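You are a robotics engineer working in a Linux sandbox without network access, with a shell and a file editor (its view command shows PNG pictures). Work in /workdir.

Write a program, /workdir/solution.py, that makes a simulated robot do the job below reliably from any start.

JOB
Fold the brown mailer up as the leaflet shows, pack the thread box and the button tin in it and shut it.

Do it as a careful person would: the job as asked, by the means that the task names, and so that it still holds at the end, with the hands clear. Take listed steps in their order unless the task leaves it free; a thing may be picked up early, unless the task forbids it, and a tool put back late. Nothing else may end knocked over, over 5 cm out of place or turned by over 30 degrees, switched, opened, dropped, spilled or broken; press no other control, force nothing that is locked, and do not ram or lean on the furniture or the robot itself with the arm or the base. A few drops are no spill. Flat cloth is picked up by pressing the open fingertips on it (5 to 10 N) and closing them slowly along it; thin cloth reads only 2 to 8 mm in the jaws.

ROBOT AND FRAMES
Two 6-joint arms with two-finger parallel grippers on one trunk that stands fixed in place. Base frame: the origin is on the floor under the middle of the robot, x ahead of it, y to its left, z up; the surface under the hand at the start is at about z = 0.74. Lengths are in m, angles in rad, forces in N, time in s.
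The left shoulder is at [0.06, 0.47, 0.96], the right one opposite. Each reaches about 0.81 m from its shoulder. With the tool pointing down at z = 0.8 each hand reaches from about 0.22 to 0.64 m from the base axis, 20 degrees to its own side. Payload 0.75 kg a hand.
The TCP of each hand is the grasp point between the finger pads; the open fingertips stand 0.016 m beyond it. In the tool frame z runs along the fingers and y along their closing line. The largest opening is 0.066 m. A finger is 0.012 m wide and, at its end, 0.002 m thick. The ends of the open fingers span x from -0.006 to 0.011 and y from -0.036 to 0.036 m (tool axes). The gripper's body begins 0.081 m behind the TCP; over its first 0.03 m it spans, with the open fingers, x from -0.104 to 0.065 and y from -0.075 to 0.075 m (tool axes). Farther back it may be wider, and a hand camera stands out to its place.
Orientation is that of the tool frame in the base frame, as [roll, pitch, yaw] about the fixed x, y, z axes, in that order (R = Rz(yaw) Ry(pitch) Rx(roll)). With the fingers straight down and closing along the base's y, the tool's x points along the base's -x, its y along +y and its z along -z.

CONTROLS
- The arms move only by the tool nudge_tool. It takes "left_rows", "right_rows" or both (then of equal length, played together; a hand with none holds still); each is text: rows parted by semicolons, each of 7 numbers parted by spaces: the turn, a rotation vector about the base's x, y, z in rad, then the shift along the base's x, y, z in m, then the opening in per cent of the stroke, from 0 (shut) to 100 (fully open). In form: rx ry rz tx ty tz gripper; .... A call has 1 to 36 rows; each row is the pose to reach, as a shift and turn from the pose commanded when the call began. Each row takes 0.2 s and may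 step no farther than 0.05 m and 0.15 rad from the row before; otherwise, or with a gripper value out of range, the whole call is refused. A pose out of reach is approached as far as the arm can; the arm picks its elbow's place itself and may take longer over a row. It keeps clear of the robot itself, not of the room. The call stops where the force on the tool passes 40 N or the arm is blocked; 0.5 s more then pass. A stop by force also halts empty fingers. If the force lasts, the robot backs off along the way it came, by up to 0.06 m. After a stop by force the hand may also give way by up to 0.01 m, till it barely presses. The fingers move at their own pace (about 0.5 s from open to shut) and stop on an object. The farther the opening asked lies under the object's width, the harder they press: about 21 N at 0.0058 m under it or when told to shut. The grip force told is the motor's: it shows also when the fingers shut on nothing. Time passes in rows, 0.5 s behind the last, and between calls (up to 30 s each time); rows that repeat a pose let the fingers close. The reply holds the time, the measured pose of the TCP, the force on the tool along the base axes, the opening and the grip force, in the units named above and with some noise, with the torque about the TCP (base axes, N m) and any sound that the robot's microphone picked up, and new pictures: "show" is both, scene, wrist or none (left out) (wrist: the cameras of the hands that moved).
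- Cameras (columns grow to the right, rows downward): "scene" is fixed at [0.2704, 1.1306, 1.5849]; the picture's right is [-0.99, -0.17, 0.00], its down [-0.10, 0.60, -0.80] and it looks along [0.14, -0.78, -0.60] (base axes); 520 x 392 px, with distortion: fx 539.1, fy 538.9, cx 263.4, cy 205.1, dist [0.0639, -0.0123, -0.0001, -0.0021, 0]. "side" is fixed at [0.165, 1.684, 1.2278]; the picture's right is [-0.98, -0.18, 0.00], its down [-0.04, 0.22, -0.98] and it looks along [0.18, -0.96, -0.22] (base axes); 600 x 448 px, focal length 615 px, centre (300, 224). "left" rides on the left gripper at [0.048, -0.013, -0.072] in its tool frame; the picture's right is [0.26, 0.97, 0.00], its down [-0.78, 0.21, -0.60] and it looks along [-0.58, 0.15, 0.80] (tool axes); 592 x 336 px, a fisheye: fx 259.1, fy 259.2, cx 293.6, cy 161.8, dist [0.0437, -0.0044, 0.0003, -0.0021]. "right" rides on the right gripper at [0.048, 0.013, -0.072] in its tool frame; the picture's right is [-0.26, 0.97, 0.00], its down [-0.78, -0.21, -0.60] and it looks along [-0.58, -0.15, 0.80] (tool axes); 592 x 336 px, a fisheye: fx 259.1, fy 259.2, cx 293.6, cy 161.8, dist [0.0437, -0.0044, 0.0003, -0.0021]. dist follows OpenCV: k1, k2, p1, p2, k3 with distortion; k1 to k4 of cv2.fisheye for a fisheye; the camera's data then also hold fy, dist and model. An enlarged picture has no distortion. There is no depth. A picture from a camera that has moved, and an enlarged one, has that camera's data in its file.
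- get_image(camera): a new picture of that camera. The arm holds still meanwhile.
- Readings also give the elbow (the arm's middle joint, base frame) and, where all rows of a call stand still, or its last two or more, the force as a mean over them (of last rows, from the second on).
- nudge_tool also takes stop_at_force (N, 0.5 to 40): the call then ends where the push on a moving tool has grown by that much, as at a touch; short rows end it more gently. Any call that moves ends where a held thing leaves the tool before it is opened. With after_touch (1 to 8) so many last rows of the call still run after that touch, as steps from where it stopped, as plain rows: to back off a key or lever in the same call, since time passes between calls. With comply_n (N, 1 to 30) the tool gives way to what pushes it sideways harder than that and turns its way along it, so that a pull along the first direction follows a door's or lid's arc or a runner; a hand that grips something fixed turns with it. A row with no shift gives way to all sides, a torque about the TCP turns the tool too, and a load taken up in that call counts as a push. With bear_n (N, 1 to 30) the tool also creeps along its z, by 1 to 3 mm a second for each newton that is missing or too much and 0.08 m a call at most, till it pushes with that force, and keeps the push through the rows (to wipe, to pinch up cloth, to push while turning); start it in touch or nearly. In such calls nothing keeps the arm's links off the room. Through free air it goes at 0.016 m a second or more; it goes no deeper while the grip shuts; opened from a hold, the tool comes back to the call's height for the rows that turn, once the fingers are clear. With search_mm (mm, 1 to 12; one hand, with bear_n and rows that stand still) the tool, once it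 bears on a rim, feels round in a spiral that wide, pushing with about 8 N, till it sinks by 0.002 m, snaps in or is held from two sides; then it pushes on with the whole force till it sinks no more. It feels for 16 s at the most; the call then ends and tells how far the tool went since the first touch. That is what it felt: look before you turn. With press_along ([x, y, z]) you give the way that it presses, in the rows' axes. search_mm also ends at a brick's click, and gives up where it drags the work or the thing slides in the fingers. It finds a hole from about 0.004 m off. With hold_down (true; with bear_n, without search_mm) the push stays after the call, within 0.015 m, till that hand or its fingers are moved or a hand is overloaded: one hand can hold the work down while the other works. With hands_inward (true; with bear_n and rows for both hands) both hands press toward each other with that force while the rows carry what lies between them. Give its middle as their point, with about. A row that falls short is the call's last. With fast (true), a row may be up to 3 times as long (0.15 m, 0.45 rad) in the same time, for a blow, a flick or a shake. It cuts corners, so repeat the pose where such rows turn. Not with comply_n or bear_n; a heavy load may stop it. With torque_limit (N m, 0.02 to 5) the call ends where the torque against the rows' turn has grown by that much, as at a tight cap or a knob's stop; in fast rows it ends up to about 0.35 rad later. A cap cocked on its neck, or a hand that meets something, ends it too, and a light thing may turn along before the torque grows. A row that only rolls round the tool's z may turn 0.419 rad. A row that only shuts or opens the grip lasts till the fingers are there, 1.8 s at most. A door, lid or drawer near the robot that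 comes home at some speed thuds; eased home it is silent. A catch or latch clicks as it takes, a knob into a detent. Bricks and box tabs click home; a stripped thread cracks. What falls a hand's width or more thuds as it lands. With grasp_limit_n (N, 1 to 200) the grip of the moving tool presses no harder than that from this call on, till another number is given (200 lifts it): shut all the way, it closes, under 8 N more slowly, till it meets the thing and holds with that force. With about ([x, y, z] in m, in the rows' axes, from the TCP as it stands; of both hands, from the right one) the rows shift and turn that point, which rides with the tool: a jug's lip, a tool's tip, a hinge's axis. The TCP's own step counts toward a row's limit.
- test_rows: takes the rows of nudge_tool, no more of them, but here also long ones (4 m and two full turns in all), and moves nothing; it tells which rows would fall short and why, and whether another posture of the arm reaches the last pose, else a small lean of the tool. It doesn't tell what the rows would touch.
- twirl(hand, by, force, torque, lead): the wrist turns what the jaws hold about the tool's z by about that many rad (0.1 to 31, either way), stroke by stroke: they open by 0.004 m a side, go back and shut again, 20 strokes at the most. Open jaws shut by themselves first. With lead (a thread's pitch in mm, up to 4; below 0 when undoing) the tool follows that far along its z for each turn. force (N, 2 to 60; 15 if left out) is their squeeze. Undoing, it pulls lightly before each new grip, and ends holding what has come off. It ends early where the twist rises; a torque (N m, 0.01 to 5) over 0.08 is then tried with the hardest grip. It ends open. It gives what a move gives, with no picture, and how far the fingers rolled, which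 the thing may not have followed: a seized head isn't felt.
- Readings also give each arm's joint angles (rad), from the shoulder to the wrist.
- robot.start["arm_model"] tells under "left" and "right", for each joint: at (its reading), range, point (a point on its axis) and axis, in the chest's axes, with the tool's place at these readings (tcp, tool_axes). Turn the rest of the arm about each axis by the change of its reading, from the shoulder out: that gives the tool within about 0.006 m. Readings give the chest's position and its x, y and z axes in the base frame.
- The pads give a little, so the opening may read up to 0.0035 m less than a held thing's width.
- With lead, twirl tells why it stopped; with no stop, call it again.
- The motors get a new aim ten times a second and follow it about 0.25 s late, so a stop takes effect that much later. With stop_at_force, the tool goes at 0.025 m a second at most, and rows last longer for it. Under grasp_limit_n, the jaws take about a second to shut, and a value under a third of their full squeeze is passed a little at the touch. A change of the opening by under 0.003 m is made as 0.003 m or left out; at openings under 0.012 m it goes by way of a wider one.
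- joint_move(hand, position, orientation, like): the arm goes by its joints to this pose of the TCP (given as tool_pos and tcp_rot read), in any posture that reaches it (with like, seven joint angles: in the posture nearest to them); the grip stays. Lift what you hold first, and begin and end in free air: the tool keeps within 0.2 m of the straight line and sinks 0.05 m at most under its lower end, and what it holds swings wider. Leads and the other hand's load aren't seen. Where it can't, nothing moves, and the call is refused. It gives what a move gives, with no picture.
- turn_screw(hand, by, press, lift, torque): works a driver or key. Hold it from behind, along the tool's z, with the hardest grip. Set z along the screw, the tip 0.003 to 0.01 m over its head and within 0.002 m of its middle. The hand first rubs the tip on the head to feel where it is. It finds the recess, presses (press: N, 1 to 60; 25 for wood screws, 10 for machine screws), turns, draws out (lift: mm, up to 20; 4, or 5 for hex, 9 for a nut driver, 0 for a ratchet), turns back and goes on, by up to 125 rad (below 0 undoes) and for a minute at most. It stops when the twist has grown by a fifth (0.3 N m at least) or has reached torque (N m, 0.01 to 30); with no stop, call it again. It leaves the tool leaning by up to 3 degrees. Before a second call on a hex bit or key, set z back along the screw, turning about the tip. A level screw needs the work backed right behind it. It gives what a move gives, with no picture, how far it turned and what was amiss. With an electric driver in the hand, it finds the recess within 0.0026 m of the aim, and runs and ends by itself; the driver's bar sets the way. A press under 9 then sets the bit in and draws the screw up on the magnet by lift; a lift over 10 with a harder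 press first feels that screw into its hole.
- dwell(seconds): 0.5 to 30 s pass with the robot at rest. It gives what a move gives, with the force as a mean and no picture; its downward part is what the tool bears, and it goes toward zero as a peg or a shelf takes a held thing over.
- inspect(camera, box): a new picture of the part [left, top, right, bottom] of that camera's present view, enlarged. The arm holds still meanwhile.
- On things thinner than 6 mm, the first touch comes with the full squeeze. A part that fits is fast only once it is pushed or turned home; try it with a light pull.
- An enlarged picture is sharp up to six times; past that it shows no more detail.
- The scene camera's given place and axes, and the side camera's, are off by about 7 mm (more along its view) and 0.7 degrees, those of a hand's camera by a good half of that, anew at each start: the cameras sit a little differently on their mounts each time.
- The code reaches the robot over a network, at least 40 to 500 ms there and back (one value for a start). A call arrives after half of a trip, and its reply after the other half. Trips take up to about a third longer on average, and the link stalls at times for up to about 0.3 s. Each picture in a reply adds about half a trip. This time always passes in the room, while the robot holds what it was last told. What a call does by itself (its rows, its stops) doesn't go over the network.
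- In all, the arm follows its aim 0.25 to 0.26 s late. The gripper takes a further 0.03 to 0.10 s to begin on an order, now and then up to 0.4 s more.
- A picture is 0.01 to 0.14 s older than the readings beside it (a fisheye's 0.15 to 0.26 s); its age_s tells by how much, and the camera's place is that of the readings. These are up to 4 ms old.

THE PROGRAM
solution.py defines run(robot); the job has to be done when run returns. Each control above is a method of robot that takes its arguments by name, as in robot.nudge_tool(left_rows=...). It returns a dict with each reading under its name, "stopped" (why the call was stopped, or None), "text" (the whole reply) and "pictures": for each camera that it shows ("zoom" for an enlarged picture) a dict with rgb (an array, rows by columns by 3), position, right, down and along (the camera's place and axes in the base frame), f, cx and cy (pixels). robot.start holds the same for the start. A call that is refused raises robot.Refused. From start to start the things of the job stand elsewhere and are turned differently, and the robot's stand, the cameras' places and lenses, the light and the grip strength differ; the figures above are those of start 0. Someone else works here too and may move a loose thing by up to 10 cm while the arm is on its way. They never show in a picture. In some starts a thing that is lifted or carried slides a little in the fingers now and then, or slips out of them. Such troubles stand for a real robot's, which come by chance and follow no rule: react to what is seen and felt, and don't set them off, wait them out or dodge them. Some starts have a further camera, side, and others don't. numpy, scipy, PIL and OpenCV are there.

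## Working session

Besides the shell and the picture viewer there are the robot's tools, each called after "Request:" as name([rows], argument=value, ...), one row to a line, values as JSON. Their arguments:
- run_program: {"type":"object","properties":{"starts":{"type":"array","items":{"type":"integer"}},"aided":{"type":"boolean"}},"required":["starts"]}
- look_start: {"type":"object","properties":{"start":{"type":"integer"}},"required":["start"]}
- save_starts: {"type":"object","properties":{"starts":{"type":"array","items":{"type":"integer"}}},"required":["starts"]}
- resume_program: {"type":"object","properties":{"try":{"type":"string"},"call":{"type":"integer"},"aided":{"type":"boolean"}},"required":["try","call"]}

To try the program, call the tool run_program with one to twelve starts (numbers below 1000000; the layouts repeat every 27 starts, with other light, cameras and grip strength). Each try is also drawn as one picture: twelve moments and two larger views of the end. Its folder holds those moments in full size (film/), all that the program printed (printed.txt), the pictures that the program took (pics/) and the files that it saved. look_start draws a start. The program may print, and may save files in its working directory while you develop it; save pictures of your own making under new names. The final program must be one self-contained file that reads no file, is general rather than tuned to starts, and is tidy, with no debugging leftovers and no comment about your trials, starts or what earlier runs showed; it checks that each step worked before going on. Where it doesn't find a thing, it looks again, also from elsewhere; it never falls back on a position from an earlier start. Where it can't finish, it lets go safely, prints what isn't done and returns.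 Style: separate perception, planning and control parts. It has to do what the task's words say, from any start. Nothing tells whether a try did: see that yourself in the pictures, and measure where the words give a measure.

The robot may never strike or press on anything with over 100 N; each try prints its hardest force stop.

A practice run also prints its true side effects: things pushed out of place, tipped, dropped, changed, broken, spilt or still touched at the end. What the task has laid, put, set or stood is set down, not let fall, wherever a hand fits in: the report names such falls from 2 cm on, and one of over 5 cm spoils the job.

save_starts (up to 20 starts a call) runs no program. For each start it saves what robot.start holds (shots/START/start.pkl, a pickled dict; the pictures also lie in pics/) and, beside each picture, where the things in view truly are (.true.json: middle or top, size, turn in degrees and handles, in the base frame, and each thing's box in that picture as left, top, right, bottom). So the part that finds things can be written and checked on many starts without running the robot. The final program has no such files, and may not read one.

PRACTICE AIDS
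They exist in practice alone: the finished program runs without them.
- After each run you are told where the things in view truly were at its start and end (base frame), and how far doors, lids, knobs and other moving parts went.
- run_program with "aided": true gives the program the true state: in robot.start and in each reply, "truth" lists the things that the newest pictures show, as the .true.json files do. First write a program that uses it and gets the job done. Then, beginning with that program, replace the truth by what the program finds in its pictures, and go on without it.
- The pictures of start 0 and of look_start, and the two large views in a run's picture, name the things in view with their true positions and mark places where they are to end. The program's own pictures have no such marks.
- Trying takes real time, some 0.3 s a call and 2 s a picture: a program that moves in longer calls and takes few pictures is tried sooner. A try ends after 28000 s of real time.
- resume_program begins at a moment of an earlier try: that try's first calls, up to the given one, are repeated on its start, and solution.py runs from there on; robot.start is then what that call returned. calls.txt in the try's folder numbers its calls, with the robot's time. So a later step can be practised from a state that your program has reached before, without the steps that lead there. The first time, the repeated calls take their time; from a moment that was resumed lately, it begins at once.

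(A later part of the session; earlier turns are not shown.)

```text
truly, parts that move: brown mailer front wall turns from 90 (shut) to 0 (open) degrees: 0 at the start, 0 to 145.1 on the way, 89.2 at the end; brown mailer right front ear turns from 90 (shut) to 0 (open) degrees: -0 at the start, -19.3 to 150.2 on the way, 89.4 at the end; brown mailer right outer wall turns from 90 (shut) to 0 (open) degrees: -0 at the start, -0 to 90.4 on the way, 89.5 at the end; brown mailer right inner wall turns from 90 (shut) to 0 (open) degrees: -0 at the start, -0 to 110.3 on the way, 85.6 at the end; brown mailer back wall turns from 90 (shut) to 0 (open) degrees: -0 at the start, -0 to 150.7 on the way, 91.2 at the end; brown mailer right wall top turns from 90 (shut) to 0 (open) degrees: -0 at the start, -0 to 98.3 on the way, 93.7 at the end; brown mailer left front ear turns from 90 (shut) to 0 (open) degrees: -0 at the start, -19.3 to 167.9 on the way, 89.4 at the end; brown mailer left outer wall turns from 90 (shut) to 0 (open) degrees: -0 at the start, -0 to 90.5 on the way, 89.5 at the end
step 20 DONE

start 113: the program ran to its end; ended at 983 s after 516 calls; force stops 0; side effects: none; picture: runs/076_start113/film.png
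truly, at the start (base frame, m): brown mailer middle [0.3, 0.077, 0.741], turned -78.0 degrees; thread box middle [0.407, -0.258, 0.753], turned -83.0 degrees; brown mailer inside top [0.304, 0.078, 0.743], turned -78.0 degrees; button tin middle [0.323, -0.274, 0.752], turned -69.0 degrees; brown mailer front wall middle [0.221, 0.06, 0.741], turned to 0.0 degrees (shut 90.0, open 0.0); brown mailer right inner wall middle [0.339, -0.101, 0.741], turned to -0.0 degrees (shut 90.0, open 0.0); brown mailer back wall middle [0.379, 0.095, 0.741], turned to -0.0 degrees (shut 90.0, open 0.0); brown mailer right wall top middle [0.332, -0.07, 0.741], turned to -0.0 degrees (shut 90.0, open 0.0); goods tray middle [0.367, -0.265, 0.746], turned -79.0 degrees; brown mailer left outer wall middle [0.274, 0.193, 0.741], turned to -0.0 degrees (shut 90.0, open 0.0); brown mailer left front ear middle [0.199, 0.165, 0.741], turned to -0.0 degrees (shut 90.0, open 0.0); brown mailer right outer wall middle [0.325, -0.038, 0.741], turned to -0.0 degrees (shut 90.0, open 0.0); brown mailer right front ear middle [0.245, -0.045, 0.741], turned to -0.0 degrees (shut 90.0, open 0.0); brown mailer left back ear middle [0.354, 0.199, 0.741], turned to 0.0 degrees (shut 90.0, open 0.0); brown mailer right back ear middle [0.401, -0.01, 0.741], turned to 0.0 degrees (shut 90.0, open 0.0); brown mailer left wall top middle [0.267, 0.225, 0.741], turned to -0.0 degrees (shut 90.0, open 0.0)
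truly, at the end (base frame, m): brown mailer middle [0.353, 0.087, 0.741], turned -92.0 degrees; thread box middle [0.36, 0.135, 0.752], turned 170.0 degrees; brown mailer inside top [0.357, 0.087, 0.743], turned -92.0 degrees; button tin middle [0.362, 0.065, 0.751], turned -154.0 degrees; brown mailer left wall top middle [0.356, 0.172, 0.801], turned to 82.8 degrees (shut 90.0, open 0.0); goods tray middle [0.367, -0.265, 0.746], turned -79.0 degrees; brown mailer left outer wall middle [0.356, 0.176, 0.771], turned to 89.6 degrees (shut 90.0, open 0.0); brown mailer left lid wing middle [0.356, 0.165, 0.777], turned to 89.0 degrees (shut 90.0, open 0.0); brown mailer left inner wall middle [0.355, 0.169, 0.773], turned to 96.4 degrees (shut 90.0, open 0.0); brown mailer left front ear middle [0.326, 0.173, 0.77], turned to 89.5 degrees (shut 90.0, open 0.0); brown mailer left back ear middle [0.384, 0.172, 0.769], turned to 89.5 degrees (shut 90.0, open 0.0); brown mailer lid middle [0.353, 0.087, 0.798], turned to 91.4 degrees (shut 90.0, open 0.0); brown mailer front wall middle [0.301, 0.089, 0.771], turned to 89.1 degrees (shut 90.0, open 0.0); brown mailer tuck flap middle [0.304, 0.089, 0.77], turned to 88.2 degrees (shut 90.0, open 0.0); brown mailer back wall middle [0.404, 0.086, 0.771], turned to 91.3 degrees (shut 90.0, open 0.0); brown mailer right wall top middle [0.35, 0.002, 0.801], turned to 84.8 degrees (shut 90.0, open 0.0)
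truly, parts that move: brown mailer front wall turns from 90 (shut) to 0 (open) degrees: 0 at the start, 0 to 147.9 on the way, 89.1 at the end; brown mailer right inner wall turns from 90 (shut) to 0 (open) degrees: -0 at the start, -0 to 111.8 on the way, 94.5 at the end; brown mailer back wall turns from 90 (shut) to 0 (open) degrees: -0 at the start, -0 to 149.2 on the way, 91.3 at the end; brown mailer right wall top turns from 90 (shut) to 0 (open) degrees: -0 at the start, -0 to 98.3 on the way, 84.8 at the end; brown mailer left outer wall turns from 90 (shut) to 0 (open) degrees: -0 at the start, -0 to 90.5 on the way, 89.6 at the end; brown mailer left front ear turns from 90 (shut) to 0 (open) degrees: -0 at the start, -27.1 to 172 on the way, 89.5 at the end; brown mailer right outer wall turns from 90 (shut) to 0 (open) degrees: -0 at the start, -0 to 90.4 on the way, 89.5 at the end; brown mailer right front ear turns from 90 (shut) to 0 (open) degrees: -0 at the start, -27.1 to 142 on the way, 89.4 at the end
step 20 DONE

start 115: the program ran to its end; ended at 937 s after 485 calls; force stops 0; side effects: none; picture: runs/076_start115/film.png
truly, at the start (base frame, m): brown mailer middle [0.328, 0.25, 0.741], turned -79.0 degrees; thread box middle [0.426, -0.107, 0.753], turned 51.0 degrees; brown mailer inside top [0.332, 0.251, 0.743], turned -79.0 degrees; button tin middle [0.496, -0.156, 0.752], turned 65.0 degrees; brown mailer back wall middle [0.408, 0.266, 0.741], turned to -0.0 degrees (shut 90.0, open 0.0); brown mailer front wall middle [0.249, 0.235, 0.741], turned to 0.0 degrees (shut 90.0, open 0.0); brown mailer left outer wall middle [0.306, 0.366, 0.741], turned to -0.0 degrees (shut 90.0, open 0.0); brown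 mailer left back ear middle [0.386, 0.371, 0.741], turned to 0.0 degrees (shut 90.0, open 0.0); brown mailer right outer wall middle [0.351, 0.134, 0.741], turned to -0.0 degrees (shut 90.0, open 0.0); brown mailer left front ear middle [0.23, 0.341, 0.741], turned to -0.0 degrees (shut 90.0, open 0.0); brown mailer right back ear middle [0.427, 0.16, 0.741], turned to 0.0 degrees (shut 90.0, open 0.0); brown mailer right front ear middle [0.271, 0.13, 0.741], turned to -0.0 degrees (shut 90.0, open 0.0); brown mailer left wall top middle [0.3, 0.398, 0.741], turned to -0.0 degrees (shut 90.0, open 0.0); brown mailer lid middle [0.486, 0.281, 0.741], turned to -0.0 degrees (shut 90.0, open 0.0); brown mailer right wall top middle [0.357, 0.102, 0.741], turned to -0.0 degrees (shut 90.0, open 0.0); brown mailer left inner wall middle [0.294, 0.43, 0.741], turned to -0.0 degrees (shut 90.0, open 0.0)
truly, at the end (base frame, m): brown mailer middle [0.347, 0.097, 0.741], turned -90.0 degrees; thread box middle [0.351, 0.143, 0.752], turned 168.0 degrees; brown mailer inside top [0.351, 0.097, 0.743], turned -90.0 degrees; button tin middle [0.347, 0.075, 0.751], turned 66.0 degrees; brown mailer left wall top middle [0.347, 0.182, 0.801], turned to 88.2 degrees (shut 90.0, open 0.0); brown mailer left outer wall middle [0.347, 0.185, 0.771], turned to 89.5 degrees (shut 90.0, open 0.0); brown mailer left lid wing middle [0.349, 0.174, 0.777], turned to 89.0 degrees (shut 90.0, open 0.0); brown mailer left inner wall middle [0.347, 0.178, 0.772], turned to 91.1 degrees (shut 90.0, open 0.0); brown mailer left front ear middle [0.318, 0.182, 0.77], turned to 89.4 degrees (shut 90.0, open 0.0); brown mailer left back ear middle [0.376, 0.182, 0.769], turned to 89.5 degrees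 (shut 90.0, open 0.0); brown mailer lid middle [0.348, 0.097, 0.798], turned to 91.4 degrees (shut 90.0, open 0.0); brown mailer front wall middle [0.295, 0.097, 0.771], turned to 89.1 degrees (shut 90.0, open 0.0); brown mailer tuck flap middle [0.298, 0.097, 0.77], turned to 88.2 degrees (shut 90.0, open 0.0); brown mailer back wall middle [0.398, 0.097, 0.771], turned to 91.3 degrees (shut 90.0, open 0.0); goods tray middle [0.457, -0.131, 0.746], turned 57.0 degrees; yellow t-shirt middle [0.633, -0.351, 0.772], its own corners (two of the hem, then the upper outer ends) [[0.554, -0.355, 0.741], [0.626, -0.347, 0.741], [0.682, -0.449, 0.741], [0.578, -0.274, 0.741]], the middle of its top edge [0.717, -0.373, 0.745], 21% lying open
truly, parts that move: brown mailer back wall turns from 90 (shut) to 0 (open) degrees: -0 at the start, -0 to 149.3 on the way, 91.3 at the end; brown mailer front wall turns from 90 (shut) to 0 (open) degrees: 0 at the start, 0 to 146.7 on the way, 89.1 at the end; brown mailer left outer wall turns from 90 (shut) to 0 (open) degrees: -0 at the start, -0 to 90.5 on the way, 89.5 at the end; brown mailer left back ear turns from 90 (shut) to 0 (open) degrees: 0 at the start, -31.6 to 159.2 on the way, 89.5 at the end; brown mailer right outer wall turns from 90 (shut) to 0 (open) degrees: -0 at the start, -0 to 90.5 on the way, 89.5 at the end; brown mailer left front ear turns from 90 (shut) to 0 (open) degrees: -0 at the start, -23.4 to 172 on the way, 89.4 at the end; brown mailer right back ear turns from 90 (shut) to 0 (open) degrees: 0 at the start, -31.6 to 157.8 on the way, 89.5 at the end; brown mailer right front ear turns from 90 (shut) to 0 (open) degrees: -0 at the start, -23.4 to 143.3 on the way, 89.4 at the end
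step 20 DONE

start 116: the program ran to its end; ended at 997 s after 505 calls; force stops 0; side effects: none; picture: runs/076_start116/film.png
truly, at the start (base frame, m): brown mailer middle [0.404, 0.17, 0.741], turned -85.0 degrees; thread box middle [0.561, -0.13, 0.753], turned -106.0 degrees; brown mailer inside top [0.408, 0.171, 0.743], turned -85.0 degrees; button tin middle [0.478, -0.113, 0.752], turned -92.0 degrees; brown mailer front wall middle [0.324, 0.163, 0.741], turned to 0.0 degrees (shut 90.0, open 0.0); brown mailer back wall middle [0.485, 0.178, 0.741], turned to -0.0 degrees (shut 90.0, open 0.0); brown mailer left outer wall middle [0.393, 0.288, 0.741], turned to -0.0 degrees (shut 90.0, open 0.0); brown mailer left front ear middle [0.315, 0.27, 0.741], turned to -0.0 degrees (shut 90.0, open 0.0); brown mailer right outer wall middle [0.415, 0.053, 0.741], turned to -0.0 degrees (shut 90.0, open 0.0); brown mailer right front ear middle [0.335, 0.056, 0.741], turned to -0.0 degrees (shut 90.0, open 0.0); brown mailer left back ear middle [0.473, 0.285, 0.741], turned to 0.0 degrees (shut 90.0, open 0.0); brown mailer left wall top middle [0.39, 0.32, 0.741], turned to -0.0 degrees (shut 90.0, open 0.0); brown mailer right back ear middle [0.493, 0.071, 0.741], turned to 0.0 degrees (shut 90.0, open 0.0); brown mailer right wall top middle [0.418, 0.02, 0.741], turned to -0.0 degrees (shut 90.0, open 0.0); brown mailer right inner wall middle [0.421, -0.012, 0.741], turned to -0.0 degrees (shut 90.0, open 0.0); brown mailer left inner wall middle [0.387, 0.352, 0.741], turned to -0.0 degrees (shut 90.0, open 0.0)
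truly, at the end (base frame, m): brown mailer middle [0.381, 0.083, 0.741], turned -89.0 degrees; thread box middle [0.387, 0.126, 0.752], turned 172.0 degrees; brown mailer inside top [0.385, 0.083, 0.743], turned -89.0 degrees; button tin middle [0.384, 0.059, 0.751], turned -152.0 degrees; brown mailer left wall top middle [0.38, 0.168, 0.8], turned to 93.8 degrees (shut 90.0, open 0.0); brown mailer left outer wall middle [0.38, 0.172, 0.771], turned to 89.5 degrees (shut 90.0, open 0.0); brown mailer left front ear middle [0.35, 0.168, 0.77], turned to 89.4 degrees (shut 90.0, open 0.0); brown mailer left lid wing middle [0.381, 0.161, 0.777], turned to 89.0 degrees (shut 90.0, open 0.0); brown mailer left inner wall middle [0.38, 0.164, 0.771], turned to 85.5 degrees (shut 90.0, open 0.0); brown mailer left back ear middle [0.408, 0.169, 0.769], turned to 89.5 degrees (shut 90.0, open 0.0); brown mailer lid middle [0.381, 0.083, 0.798], turned to 91.4 degrees (shut 90.0, open 0.0); brown mailer front wall middle [0.329, 0.082, 0.771], turned to 89.1 degrees (shut 90.0, open 0.0); brown mailer tuck flap middle [0.332, 0.082, 0.77], turned to 88.2 degrees (shut 90.0, open 0.0); brown mailer back wall middle [0.432, 0.084, 0.771], turned to 91.3 degrees (shut 90.0, open 0.0); goods tray middle [0.522, -0.12, 0.746], turned -103.0 degrees; brown mailer right wall top middle [0.383, -0.002, 0.801], turned to 84.9 degrees (shut 90.0, open 0.0)
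truly, parts that move: brown mailer front wall turns from 90 (shut) to 0 (open) degrees: 0 at the start, 0 to 143.7 on the way, 89.1 at the end; brown mailer back wall turns from 90 (shut) to 0 (open) degrees: -0 at the start, -0 to 151.8 on the way, 91.3 at the end; brown mailer left outer wall turns from 90 (shut) to 0 (open) degrees: -0 at the start, -0 to 90.4 on the way, 89.5 at the end; brown mailer left front ear turns from 90 (shut) to 0 (open) degrees: -0 at the start, -15.4 to 159.6 on the way, 89.4 at the end; brown mailer right outer wall turns from 90 (shut) to 0 (open) degrees: -0 at the start, -0 to 90.4 on the way, 89.5 at the end; brown mailer right front ear turns from 90 (shut) to 0 (open) degrees: -0 at the start, -15.4 to 145.8 on the way, 89.4 at the end; brown mailer left back ear turns from 90 (shut) to 0 (open) degrees: 0 at the start, -41.6 to 156.9 on the way, 89.5 at the end; brown mailer left wall top turns from 90 (shut) to 0 (open) degrees: -0 at the start, -0 to 98.3 on the way, 93.8 at the end
step 20 DONE

start 119: the program ran to its end; ended at 788 s after 367 calls; force stops 0; side effects: none; picture: runs/076_start119/film.png
truly, at the start (base frame, m): brown mailer middle [0.342, 0.087, 0.741], turned -76.0 degrees; thread box middle [0.528, -0.209, 0.753], turned -62.0 degrees; brown mailer inside top [0.346, 0.088, 0.743], turned -76.0 degrees; button tin middle [0.455, -0.254, 0.752], turned -48.0 degrees; brown mailer left outer wall middle [0.313, 0.201, 0.741], turned to -0.0 degrees (shut 90.0, open 0.0); brown mailer front wall middle [0.264, 0.067, 0.741], turned to 0.0 degrees (shut 90.0, open 0.0); brown mailer back wall middle [0.421, 0.107, 0.741], turned to -0.0 degrees (shut 90.0, open 0.0);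 brown mailer left front ear middle [0.238, 0.171, 0.741], turned to -0.0 degrees (shut 90.0, open 0.0); brown mailer left back ear middle [0.393, 0.211, 0.741], turned to 0.0 degrees (shut 90.0, open 0.0); brown mailer left wall top middle [0.305, 0.233, 0.741], turned to -0.0 degrees (shut 90.0, open 0.0); brown mailer left inner wall middle [0.297, 0.264, 0.741], turned to -0.0 degrees (shut 90.0, open 0.0); brown mailer right outer wall middle [0.371, -0.027, 0.741], turned to -0.0 degrees (shut 90.0, open 0.0); brown mailer lid middle [0.498, 0.127, 0.741], turned to -0.0 degrees (shut 90.0, open 0.0); brown mailer left lid wing middle [0.473, 0.222, 0.741], turned to 0.0 degrees (shut 90.0, open 0.0); brown mailer right front ear middle [0.291, -0.037, 0.741], turned to -0.0 degrees (shut 90.0, open 0.0); brown mailer right back ear middle [0.446, 0.002, 0.741], turned to 0.0 degrees (shut 90.0, open 0.0)
truly, at the end (base frame, m): brown mailer middle [0.343, 0.084, 0.741], turned -79.0 degrees; thread box middle [0.528, -0.209, 0.753], turned -62.0 degrees; brown mailer inside top [0.347, 0.085, 0.743], turned -79.0 degrees; button tin middle [0.455, -0.254, 0.752], turned -48.0 degrees; brown mailer left lid wing middle [0.374, 0.191, 0.851], turned to 6.7 degrees (shut 90.0, open 0.0); brown mailer left wall top middle [0.318, 0.206, 0.791], turned to 50.5 degrees (shut 90.0, open 0.0); brown mailer left inner wall middle [0.324, 0.178, 0.802], turned to 63.1 degrees (shut 90.0, open 0.0); brown mailer tuck flap middle [0.399, 0.096, 0.926], turned to -1.3 degrees (shut 90.0, open 0.0); brown mailer left outer wall middle [0.322, 0.189, 0.765], turned to 51.8 degrees (shut 90.0, open 0.0); brown mailer left back ear middle [0.355, 0.173, 0.77], turned to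 89.2 degrees (shut 90.0, open 0.0); brown mailer lid middle [0.396, 0.095, 0.85], turned to -0.8 degrees (shut 90.0, open 0.0); brown mailer left front ear middle [0.297, 0.162, 0.77], turned to 89.3 degrees (shut 90.0, open 0.0); goods tray middle [0.494, -0.23, 0.746], turned -58.0 degrees; brown mailer back wall middle [0.394, 0.094, 0.771], turned to 88.8 degrees (shut 90.0, open 0.0); brown mailer front wall middle [0.292, 0.074, 0.771], turned to 89.3 degrees (shut 90.0, open 0.0); brown mailer right lid wing middle [0.415, -0.002, 0.851], turned to 1.0 degrees (shut 90.0, open 0.0)
truly, parts that move: brown mailer left outer wall turns from 90 (shut) to 0 (open) degrees: -0 at the start, -0 to 90.5 on the way, 51.8 at the end; brown mailer front wall turns from 90 (shut) to 0 (open) degrees: 0 at the start, 0 to 145.4 on the way, 89.3 at the end; brown mailer back wall turns from 90 (shut) to 0 (open) degrees: -0 at the start, -0 to 149.4 on the way, 88.8 at the end; brown mailer left front ear turns from 90 (shut) to 0 (open) degrees: -0 at the start, -20.2 to 163.4 on the way, 89.3 at the end; brown mailer left back ear turns from 90 (shut) to 0 (open) degrees: 0 at the start, -32.3 to 161.2 on the way, 89.2 at the end; brown mailer left wall top turns from 90 (shut) to 0 (open) degrees: -0 at the start, -0 to 98.1 on the way, 50.5 at the end; brown mailer left inner wall turns from 90 (shut) to 0 (open) degrees: -0 at the start, -0 to 115.8 on the way, 63.1 at the end; brown mailer right outer wall turns from 90 (shut) to 0 (open) degrees: -0 at the start, -0 to 90.5 on the way, 89.5 at the end
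step 11 FAILURE Failure the mailer is not to be made out experiment:2220 go:2212 carry_out:2059 recover:2195 recover:1917 observe:1815

start 120: the program ran to its end; ended at 1084 s after 496 calls; force stops 0; side effects: none; picture: runs/076_start120/film.png
truly, at the start (base frame, m): brown mailer middle [0.401, 0.162, 0.741], turned -75.0 degrees; thread box middle [0.439, -0.202, 0.753], turned 7.0 degrees; brown mailer inside top [0.404, 0.163, 0.743], turned -75.0 degrees; button tin middle [0.456, -0.285, 0.752], turned 21.0 degrees; brown mailer front wall middle [0.323, 0.141, 0.741], turned to 0.0 degrees (shut 90.0, open 0.0); brown mailer right front ear middle [0.352, 0.037, 0.741], turned to -0.0 degrees (shut 90.0, open 0.0); brown mailer right outer wall middle [0.431, 0.048, 0.741], turned to -0.0 degrees (shut 90.0, open 0.0); brown mailer left front ear middle [0.296, 0.245, 0.741], turned to -0.0 degrees (shut 90.0, open 0.0); brown mailer right inner wall middle [0.448, -0.015, 0.741], turned to -0.0 degrees (shut 90.0, open 0.0); brown mailer right wall top middle [0.44, 0.016, 0.741], turned to -0.0 degrees (shut 90.0, open 0.0); goods tray middle [0.447, -0.241, 0.746], turned 11.0 degrees; brown mailer back wall middle [0.479, 0.183, 0.741], turned to -0.0 degrees (shut 90.0, open 0.0); brown mailer left outer wall middle [0.37, 0.276, 0.741], turned to -0.0 degrees (shut 90.0, open 0.0); brown mailer right back ear middle [0.505, 0.079, 0.741], turned to 0.0 degrees (shut 90.0, open 0.0); brown mailer left wall top middle [0.361, 0.307, 0.741], turned to -0.0 degrees (shut 90.0, open 0.0); brown mailer left back ear middle [0.449, 0.286, 0.741], turned to 0.0 degrees (shut 90.0, open 0.0)
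truly, at the end (base frame, m): brown mailer middle [0.37, 0.087, 0.741], turned -89.0 degrees; thread box middle [0.375, 0.135, 0.752], turned 172.0 degrees; brown mailer inside top [0.374, 0.087, 0.743], turned -89.0 degrees; button tin middle [0.372, 0.064, 0.751], turned 20.0 degrees; brown mailer left wall top middle [0.368, 0.173, 0.8], turned to 92.4 degrees (shut 90.0, open 0.0); brown mailer left outer wall middle [0.368, 0.176, 0.771], turned to 89.5 degrees (shut 90.0, open 0.0); brown mailer left lid wing middle [0.369, 0.165, 0.777], turned to 89.0 degrees (shut 90.0, open 0.0); brown mailer left front ear middle [0.339, 0.172, 0.77], turned to 89.4 degrees (shut 90.0, open 0.0); brown mailer left inner wall middle [0.368, 0.169, 0.772], turned to 86.9 degrees (shut 90.0, open 0.0); brown mailer left back ear middle [0.396, 0.173, 0.769], turned to 89.5 degrees (shut 90.0, open 0.0); goods tray middle [0.447, -0.241, 0.746], turned 11.0 degrees; brown mailer lid middle [0.37, 0.087, 0.798], turned to 91.4 degrees (shut 90.0, open 0.0); brown mailer front wall middle [0.318, 0.086, 0.771], turned to 89.1 degrees (shut 90.0, open 0.0); brown mailer tuck flap middle [0.321, 0.086, 0.77], turned to 88.2 degrees (shut 90.0, open 0.0); brown mailer back wall middle [0.421, 0.088, 0.771], turned to 91.3 degrees (shut 90.0, open 0.0); brown mailer right wall top middle [0.372, 0.002, 0.801], turned to 81.4 degrees (shut 90.0, open 0.0)
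truly, parts that move: brown mailer front wall turns from 90 (shut) to 0 (open) degrees: 0 at the start, 0 to 142.4 on the way, 89.1 at the end; brown mailer right front ear turns from 90 (shut) to 0 (open) degrees: -0 at the start, -12.4 to 143.4 on the way, 89.4 at the end; brown mailer right outer wall turns from 90 (shut) to 0 (open) degrees: -0 at the start, -0 to 90.4 on the way, 89.6 at the end; brown mailer left front ear turns from 90 (shut) to 0 (open) degrees: -0 at the start, -12.4 to 159.8 on the way, 89.4 at the end; brown mailer right inner wall turns from 90 (shut) to 0 (open) degrees: -0 at the start, -0 to 113.1 on the way, 97.9 at the end; brown mailer right wall top turns from 90 (shut) to 0 (open) degrees: -0 at the start, -0 to 97.6 on the way, 81.4 at the end; brown mailer back wall turns from 90 (shut) to 0 (open) degrees: -0 at the start, -0 to 151.7 on the way, 91.3 at the end; brown mailer left outer wall turns from 90 (shut) to 0 (open) degrees: -0 at the start, -0 to 90.5 on the way, 89.5 at the end
step 20 DONE

start 122: the program ran to its end; ended at 1050 s after 560 calls; force stops 1, the hardest at 40 N; side effects: none; picture: runs/076_start122/film.png
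truly, at the start (base frame, m): brown mailer middle [0.296, 0.182, 0.741], turned -72.0 degrees; thread box middle [0.334, -0.167, 0.753], turned 41.0 degrees; brown mailer inside top [0.3, 0.184, 0.743], turned -72.0 degrees; button tin middle [0.393, -0.228, 0.752], turned 55.0 degrees; goods tray middle [0.362, -0.196, 0.746], turned 45.0 degrees; brown mailer back wall middle [0.373, 0.208, 0.741], turned to -0.0 degrees (shut 90.0, open 0.0); brown mailer right outer wall middle [0.333, 0.07, 0.741], turned to -0.0 degrees (shut 90.0, open 0.0); brown mailer front wall middle [0.219, 0.157, 0.741], turned to 0.0 degrees (shut 90.0, open 0.0); brown mailer right back ear middle [0.405, 0.106, 0.741], turned to 0.0 degrees (shut 90.0, open 0.0); brown mailer right front ear middle [0.254, 0.055, 0.741], turned to -0.0 degrees (shut 90.0, open 0.0); brown mailer right wall top middle [0.344, 0.039, 0.741], turned to -0.0 degrees (shut 90.0, open 0.0); brown mailer right inner wall middle [0.354, 0.009, 0.741], turned to -0.0 degrees (shut 90.0, open 0.0); brown mailer left outer wall middle [0.259, 0.294, 0.741], turned to -0.0 degrees (shut 90.0, open 0.0); brown mailer lid middle [0.448, 0.233, 0.741], turned to -0.0 degrees (shut 90.0, open 0.0); brown mailer left back ear middle [0.337, 0.309, 0.741], turned to 0.0 degrees (shut 90.0, open 0.0); brown mailer left front ear middle [0.187, 0.259, 0.741], turned to -0.0 degrees (shut 90.0, open 0.0)
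truly, at the end (base frame, m): brown mailer middle [0.349, 0.095, 0.741], turned -90.0 degrees; thread box middle [0.354, 0.141, 0.752], turned 169.0 degrees; brown mailer inside top [0.353, 0.095, 0.743], turned -90.0 degrees; button tin middle [0.358, 0.076, 0.751], turned 57.0 degrees; brown mailer left wall top middle [0.349, 0.181, 0.801], turned to 81.4 degrees (shut 90.0, open 0.0); brown mailer left outer wall middle [0.349, 0.184, 0.771], turned to 89.6 degrees (shut 90.0, open 0.0); brown mailer left lid wing middle [0.35, 0.173, 0.777], turned to 89.0 degrees (shut 90.0, open 0.0); brown mailer left inner wall middle [0.349, 0.177, 0.773], turned to 97.8 degrees (shut 90.0, open 0.0); brown mailer left front ear middle [0.319, 0.181, 0.77], turned to 89.4 degrees (shut 90.0, open 0.0); brown mailer left back ear middle [0.377, 0.18, 0.769], turned to 89.5 degrees (shut 90.0, open 0.0); goods tray middle [0.362, -0.196, 0.746], turned 45.0 degrees; brown mailer lid middle [0.349, 0.095, 0.798], turned to 91.3 degrees (shut 90.0, open 0.0); brown mailer front wall middle [0.297, 0.095, 0.771], turned to 89.1 degrees (shut 90.0, open 0.0); brown mailer tuck flap middle [0.3, 0.095, 0.77], turned to 88.2 degrees (shut 90.0, open 0.0); brown mailer back wall middle [0.399, 0.095, 0.771], turned to 91.3 degrees (shut 90.0, open 0.0); yellow t-shirt middle [0.633, -0.401, 0.772], its own corners (two of the hem, then the upper outer ends) [[0.554, -0.405, 0.741], [0.626, -0.397, 0.741], [0.682, -0.499, 0.741], [0.578, -0.324, 0.741]], the middle of its top edge [0.717, -0.423, 0.745], 21% lying open
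truly, parts that move: brown mailer back wall turns from 90 (shut) to 0 (open) degrees: -0 at the start, -0 to 151.2 on the way, 91.3 at the end; brown mailer right outer wall turns from 90 (shut) to 0 (open) degrees: -0 at the start, -0 to 90.5 on the way, 89.6 at the end; brown mailer front wall turns from 90 (shut) to 0 (open) degrees: 0 at the start, 0 to 146.5 on the way, 89.1 at the end; brown mailer right back ear turns from 90 (shut) to 0 (open) degrees: 0 at the start, -39.4 to 158.5 on the way, 89.5 at the end; brown mailer right front ear turns from 90 (shut) to 0 (open) degrees: -0 at the start, -23.1 to 148 on the way, 89.4 at the end; brown mailer right wall top turns from 90 (shut) to 0 (open) degrees: -0 at the start, -0 to 95.7 on the way, 94.1 at the end; brown mailer right inner wall turns from 90 (shut) to 0 (open) degrees: -0 at the start, -0 to 113.7 on the way, 85.2 at the end; brown mailer left outer wall turns from 90 (shut) to 0 (open) degrees: -0 at the start, -0 to 90.5 on the way, 89.6 at the end
step 20 DONE

start 128: the program ran to its end; ended at 911 s after 485 calls; force stops 0; side effects: none; picture: runs/076_start128/film.png
truly, at the start (base frame, m): brown mailer middle [0.335, 0.095, 0.741], turned -80.0 degrees; thread box middle [0.421, -0.202, 0.753], turned 24.0 degrees; brown mailer inside top [0.339, 0.095, 0.743], turned -80.0 degrees; button tin middle [0.461, -0.277, 0.752], turned 38.0 degrees; goods tray middle [0.44, -0.237, 0.746], turned 28.0 degrees; brown mailer right inner wall middle [0.367, -0.085, 0.741], turned to -0.0 degrees (shut 90.0, open 0.0); brown mailer right wall top middle [0.362, -0.054, 0.741], turned to -0.0 degrees (shut 90.0, open 0.0); brown mailer right outer wall middle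 [0.356, -0.022, 0.741], turned to -0.0 degrees (shut 90.0, open 0.0); brown mailer left outer wall middle [0.314, 0.211, 0.741], turned to -0.0 degrees (shut 90.0, open 0.0); brown mailer front wall middle [0.256, 0.08, 0.741], turned to -0.0 degrees (shut 90.0, open 0.0); brown mailer back wall middle [0.415, 0.109, 0.741], turned to -0.0 degrees (shut 90.0, open 0.0); brown mailer left front ear middle [0.238, 0.186, 0.741], turned to -0.0 degrees (shut 90.0, open 0.0); brown mailer left back ear middle [0.394, 0.214, 0.741], turned to 0.0 degrees (shut 90.0, open 0.0); brown mailer left wall top middle [0.308, 0.243, 0.741], turned to -0.0 degrees (shut 90.0, open 0.0); brown mailer right front ear middle [0.276, -0.025, 0.741], turned to -0.0 degrees (shut 90.0, open 0.0); brown mailer right back ear middle [0.432, 0.003, 0.741], turned to 0.0 degrees (shut 90.0, open 0.0)
truly, at the end (base frame, m): brown mailer middle [0.348, 0.082, 0.741], turned -88.0 degrees; thread box middle [0.352, 0.129, 0.752], turned 173.0 degrees; brown mailer inside top [0.352, 0.082, 0.743], turned -88.0 degrees; button tin middle [0.355, 0.056, 0.751], turned 39.0 degrees; brown mailer left wall top middle [0.345, 0.167, 0.801], turned to 83.6 degrees (shut 90.0, open 0.0); brown mailer left outer wall middle [0.345, 0.17, 0.771], turned to 89.6 degrees (shut 90.0, open 0.0); brown mailer left lid wing middle [0.346, 0.159, 0.777], turned to 89.0 degrees (shut 90.0, open 0.0); brown mailer left inner wall middle [0.345, 0.163, 0.773], turned to 95.6 degrees (shut 90.0, open 0.0); brown mailer left back ear middle [0.373, 0.168, 0.769], turned to 89.5 degrees (shut 90.0, open 0.0); brown mailer left front ear middle [0.315, 0.166, 0.77], turned to 89.4 degrees (shut 90.0, open 0.0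); goods tray middle [0.44, -0.237, 0.746], turned 28.0 degrees; brown mailer lid middle [0.348, 0.082, 0.798], turned to 91.4 degrees (shut 90.0, open 0.0); brown mailer back wall middle [0.399, 0.084, 0.771], turned to 91.3 degrees (shut 90.0, open 0.0); brown mailer front wall middle [0.296, 0.08, 0.771], turned to 89.2 degrees (shut 90.0, open 0.0); brown mailer tuck flap middle [0.299, 0.08, 0.77], turned to 88.2 degrees (shut 90.0, open 0.0); brown mailer right wall top middle [0.351, -0.003, 0.801], turned to 81.2 degrees (shut 90.0, open 0.0)
truly, parts that move: brown mailer right inner wall turns from 90 (shut) to 0 (open) degrees: -0 at the start, -0 to 112.5 on the way, 98 at the end; brown mailer right wall top turns from 90 (shut) to 0 (open) degrees: -0 at the start, -0 to 98.1 on the way, 81.2 at the end; brown mailer right outer wall turns from 90 (shut) to 0 (open) degrees: -0 at the start, -0 to 90.4 on the way, 89.6 at the end; brown mailer left outer wall turns from 90 (shut) to 0 (open) degrees: -0 at the start, -0 to 90.5 on the way, 89.6 at the end; brown mailer front wall turns from 90 (shut) to 0 (open) degrees: -0 at the start, -0 to 145.9 on the way, 89.2 at the end; brown mailer back wall turns from 90 (shut) to 0 (open) degrees: -0 at the start, -0 to 152 on the way, 91.3 at the end; brown mailer left front ear turns from 90 (shut) to 0 (open) degrees: -0 at the start, -21.6 to 166.2 on the way, 89.4 at the end; brown mailer left back ear turns from 90 (shut) to 0 (open) degrees: 0 at the start, -42.6 to 155.4 on the way, 89.5 at the end
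step 20 DONE

start 131: the program ran to its end; ended at 1118 s after 522 calls; force stops 0; side effects: none; picture: runs/076_start131/film.png
truly, at the start (base frame, m): brown mailer middle [0.25, 0.172, 0.741], turned -102.0 degrees; thread box middle [0.335, -0.087, 0.753], turned 9.0 degrees; brown mailer inside top [0.254, 0.171, 0.743], turned -102.0 degrees; button tin middle [0.354, -0.17, 0.752], turned 23.0 degrees; brown mailer left lid wing middle [0.428, 0.235, 0.741], turned to 0.0 degrees (shut 90.0, open 0.0); brown mailer left back ear middle [0.35, 0.26, 0.741], turned to 0.0 degrees (shut 90.0, open 0.0); brown mailer left inner wall middle [0.288, 0.351, 0.741], turned to -0.0 degrees (shut 90.0, open 0.0); brown mailer left wall top middle [0.282, 0.319, 0.741], turned to -0.0 degrees (shut 90.0, open 0.0); brown mailer left outer wall middle [0.275, 0.287, 0.741], turned to -0.0 degrees (shut 90.0, open 0.0); brown mailer lid middle [0.407, 0.138, 0.741], turned to -0.0 degrees (shut 90.0, open 0.0); brown mailer tuck flap middle [0.481, 0.123, 0.741], turned to -0.0 degrees (shut 90.0, open 0.0); mailer leaflet middle [0.721, 0.202, 0.873], turned -92.0 degrees; brown mailer back wall middle [0.33, 0.155, 0.741], turned to -0.0 degrees (shut 90.0, open 0.0); brown mailer right inner wall middle [0.212, -0.007, 0.741], turned to -0.0 degrees (shut 90.0, open 0.0); brown mailer right back ear middle [0.306, 0.05, 0.741], turned to 0.0 degrees (shut 90.0, open 0.0); brown mailer right wall top middle [0.219, 0.024, 0.741], turned to -0.0 degrees (shut 90.0, open 0.0)
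truly, at the end (base frame, m): brown mailer middle [0.341, 0.1, 0.741], turned -89.0 degrees; thread box middle [0.346, 0.148, 0.752], turned -7.0 degrees; brown mailer inside top [0.345, 0.1, 0.743], turned -89.0 degrees; button tin middle [0.352, 0.076, 0.751], turned 22.0 degrees; brown mailer left wall top middle [0.338, 0.185, 0.8], turned to 93.8 degrees (shut 90.0, open 0.0); brown mailer left outer wall middle [0.338, 0.189, 0.771], turned to 89.5 degrees (shut 90.0, open 0.0); brown mailer left lid wing middle [0.34, 0.178, 0.777], turned to 89.0 degrees (shut 90.0, open 0.0); brown mailer left inner wall middle [0.338, 0.182, 0.771], turned to 85.5 degrees (shut 90.0, open 0.0); brown mailer left back ear middle [0.367, 0.186, 0.769], turned to 89.5 degrees (shut 90.0, open 0.0); brown mailer left front ear middle [0.309, 0.185, 0.77], turned to 89.4 degrees (shut 90.0, open 0.0); brown mailer lid middle [0.341, 0.1, 0.798], turned to 91.3 degrees (shut 90.0, open 0.0); goods tray middle [0.345, -0.122, 0.746], turned 12.0 degrees; brown mailer back wall middle [0.391, 0.102, 0.771], turned to 91.3 degrees (shut 90.0, open 0.0); yellow t-shirt middle [0.583, -0.401, 0.772], its own corners (two of the hem, then the upper outer ends) [[0.504, -0.405, 0.741], [0.576, -0.397, 0.741], [0.632, -0.499, 0.741], [0.528, -0.324, 0.741]], the middle of its top edge [0.667, -0.423, 0.745], 21% lying open; brown mailer front wall middle [0.289, 0.099, 0.771], turned to 89.1 degrees (shut 90.0, open 0.0); brown mailer tuck flap middle [0.292, 0.099, 0.77], turned to 88.2 degrees (shut 90.0, open 0.0)
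truly, parts that move: brown mailer left lid wing turns from 90 (shut) to 0 (open) degrees: 0 at the start, -0.3 to 151.4 on the way, 89 at the end; brown mailer left back ear turns from 90 (shut) to 0 (open) degrees: 0 at the start, -34.9 to 161.3 on the way, 89.5 at the end; brown mailer left inner wall turns from 90 (shut) to 0 (open) degrees: -0 at the start, -0.2 to 111.5 on the way, 85.5 at the end; brown mailer left wall top turns from 90 (shut) to 0 (open) degrees: -0 at the start, -0 to 98.1 on the way, 93.8 at the end; brown mailer left outer wall turns from 90 (shut) to 0 (open) degrees: -0 at the start, -0 to 90.5 on the way, 89.5 at the end; brown mailer lid turns from 90 (shut) to 0 (open) degrees: -0 at the start, -2.9 to 91.4 on the way, 91.3 at the end; brown mailer tuck flap turns from 90 (shut) to 0 (open) degrees: -0 at the start, -3.4 to 127.2 on the way, 88.2 at the end; brown mailer back wall turns from 90 (shut) to 0 (open) degrees: -0 at the start, -0.1 to 150 on the way, 91.3 at the end
step 20 DONE

start 134: the program ran to its end; ended at 1098 s after 502 calls; force stops 0; side effects: none; picture: runs/076_start134/film.png
truly, at the start (base frame, m): brown mailer middle [0.393, 0.046, 0.741], turned -72.0 degrees; thread box middle [0.39, -0.247, 0.753], turned 54.0 degrees; brown mailer inside top [0.397, 0.048, 0.743], turned -72.0 degrees; button tin middle [0.462, -0.292, 0.752], turned 68.0 degrees; brown mailer front wall middle [0.317, 0.021, 0.741], turned to 0.0 degrees (shut 90.0, open 0.0); brown mailer left front ear middle [0.285, 0.124, 0.741], turned to -0.0 degrees (shut 90.0, open 0.0); brown mailer right front ear middle [0.351, -0.08, 0.741], turned to -0.0 degrees (shut 90.0, open 0.0); brown mailer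 left outer wall middle [0.357, 0.159, 0.741], turned to -0.0 degrees (shut 90.0, open 0.0); brown mailer back wall middle [0.471, 0.071, 0.741], turned to -0.0 degrees (shut 90.0, open 0.0); brown mailer right outer wall middle [0.43, -0.066, 0.741], turned to -0.0 degrees (shut 90.0, open 0.0); brown mailer left wall top middle [0.347, 0.19, 0.741], turned to -0.0 degrees (shut 90.0, open 0.0); brown mailer right wall top middle [0.44, -0.097, 0.741], turned to -0.0 degrees (shut 90.0, open 0.0); brown mailer left back ear middle [0.436, 0.173, 0.741], turned to 0.0 degrees (shut 90.0, open 0.0); brown mailer right back ear middle [0.502, -0.031, 0.741], turned to 0.0 degrees (shut 90.0, open 0.0); brown mailer left inner wall middle [0.337, 0.22, 0.741], turned to -0.0 degrees (shut 90.0, open 0.0); brown mailer right inner wall middle [0.45, -0.127, 0.741], turned to -0.0 degrees (shut 90.0, open 0.0)
truly, at the end (base frame, m): brown mailer middle [0.365, 0.079, 0.741], turned -87.0 degrees; thread box middle [0.368, 0.126, 0.752], turned 176.0 degrees; brown mailer inside top [0.369, 0.079, 0.743], turned -87.0 degrees; button tin middle [0.375, 0.06, 0.751], turned 68.0 degrees; brown mailer left wall top middle [0.361, 0.164, 0.8], turned to 93.9 degrees (shut 90.0, open 0.0); goods tray middle [0.424, -0.268, 0.746], turned 58.0 degrees; brown mailer left outer wall middle [0.361, 0.168, 0.771], turned to 89.5 degrees (shut 90.0, open 0.0); brown mailer left lid wing middle [0.363, 0.157, 0.777], turned to 89.0 degrees (shut 90.0, open 0.0); brown mailer left front ear middle [0.332, 0.163, 0.77], turned to 89.4 degrees (shut 90.0, open 0.0); brown mailer left inner wall middle [0.362, 0.16, 0.771], turned to 85.4 degrees (shut 90.0, open 0.0); brown mailer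 left back ear middle [0.39, 0.166, 0.769], turned to 89.5 degrees (shut 90.0, open 0.0); brown mailer lid middle [0.366, 0.079, 0.798], turned to 91.4 degrees (shut 90.0, open 0.0); brown mailer front wall middle [0.314, 0.077, 0.771], turned to 89.1 degrees (shut 90.0, open 0.0); brown mailer tuck flap middle [0.317, 0.077, 0.77], turned to 88.2 degrees (shut 90.0, open 0.0); brown mailer back wall middle [0.416, 0.082, 0.771], turned to 91.3 degrees (shut 90.0, open 0.0); brown mailer right wall top middle [0.37, -0.006, 0.8], turned to 91.7 degrees (shut 90.0, open 0.0)
truly, parts that move: brown mailer front wall turns from 90 (shut) to 0 (open) degrees: 0 at the start, 0 to 144.5 on the way, 89.1 at the end; brown mailer left front ear turns from 90 (shut) to 0 (open) degrees: -0 at the start, -17.8 to 160.7 on the way, 89.4 at the end; brown mailer right front ear turns from 90 (shut) to 0 (open) degrees: -0 at the start, -17.8 to 145.1 on the way, 89.4 at the end; brown mailer left outer wall turns from 90 (shut) to 0 (open) degrees: -0 at the start, -0 to 90.5 on the way, 89.5 at the end; brown mailer back wall turns from 90 (shut) to 0 (open) degrees: -0 at the start, -0 to 150.2 on the way, 91.3 at the end; brown mailer right outer wall turns from 90 (shut) to 0 (open) degrees: -0 at the start, -0 to 90.4 on the way, 89.5 at the end; brown mailer left wall top turns from 90 (shut) to 0 (open) degrees: -0 at the start, -0.1 to 98.2 on the way, 93.9 at the end; brown mailer right wall top turns from 90 (shut) to 0 (open) degrees: -0 at the start, -0.1 to 98.3 on the way, 91.7 at the end
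step 20 DONE
```

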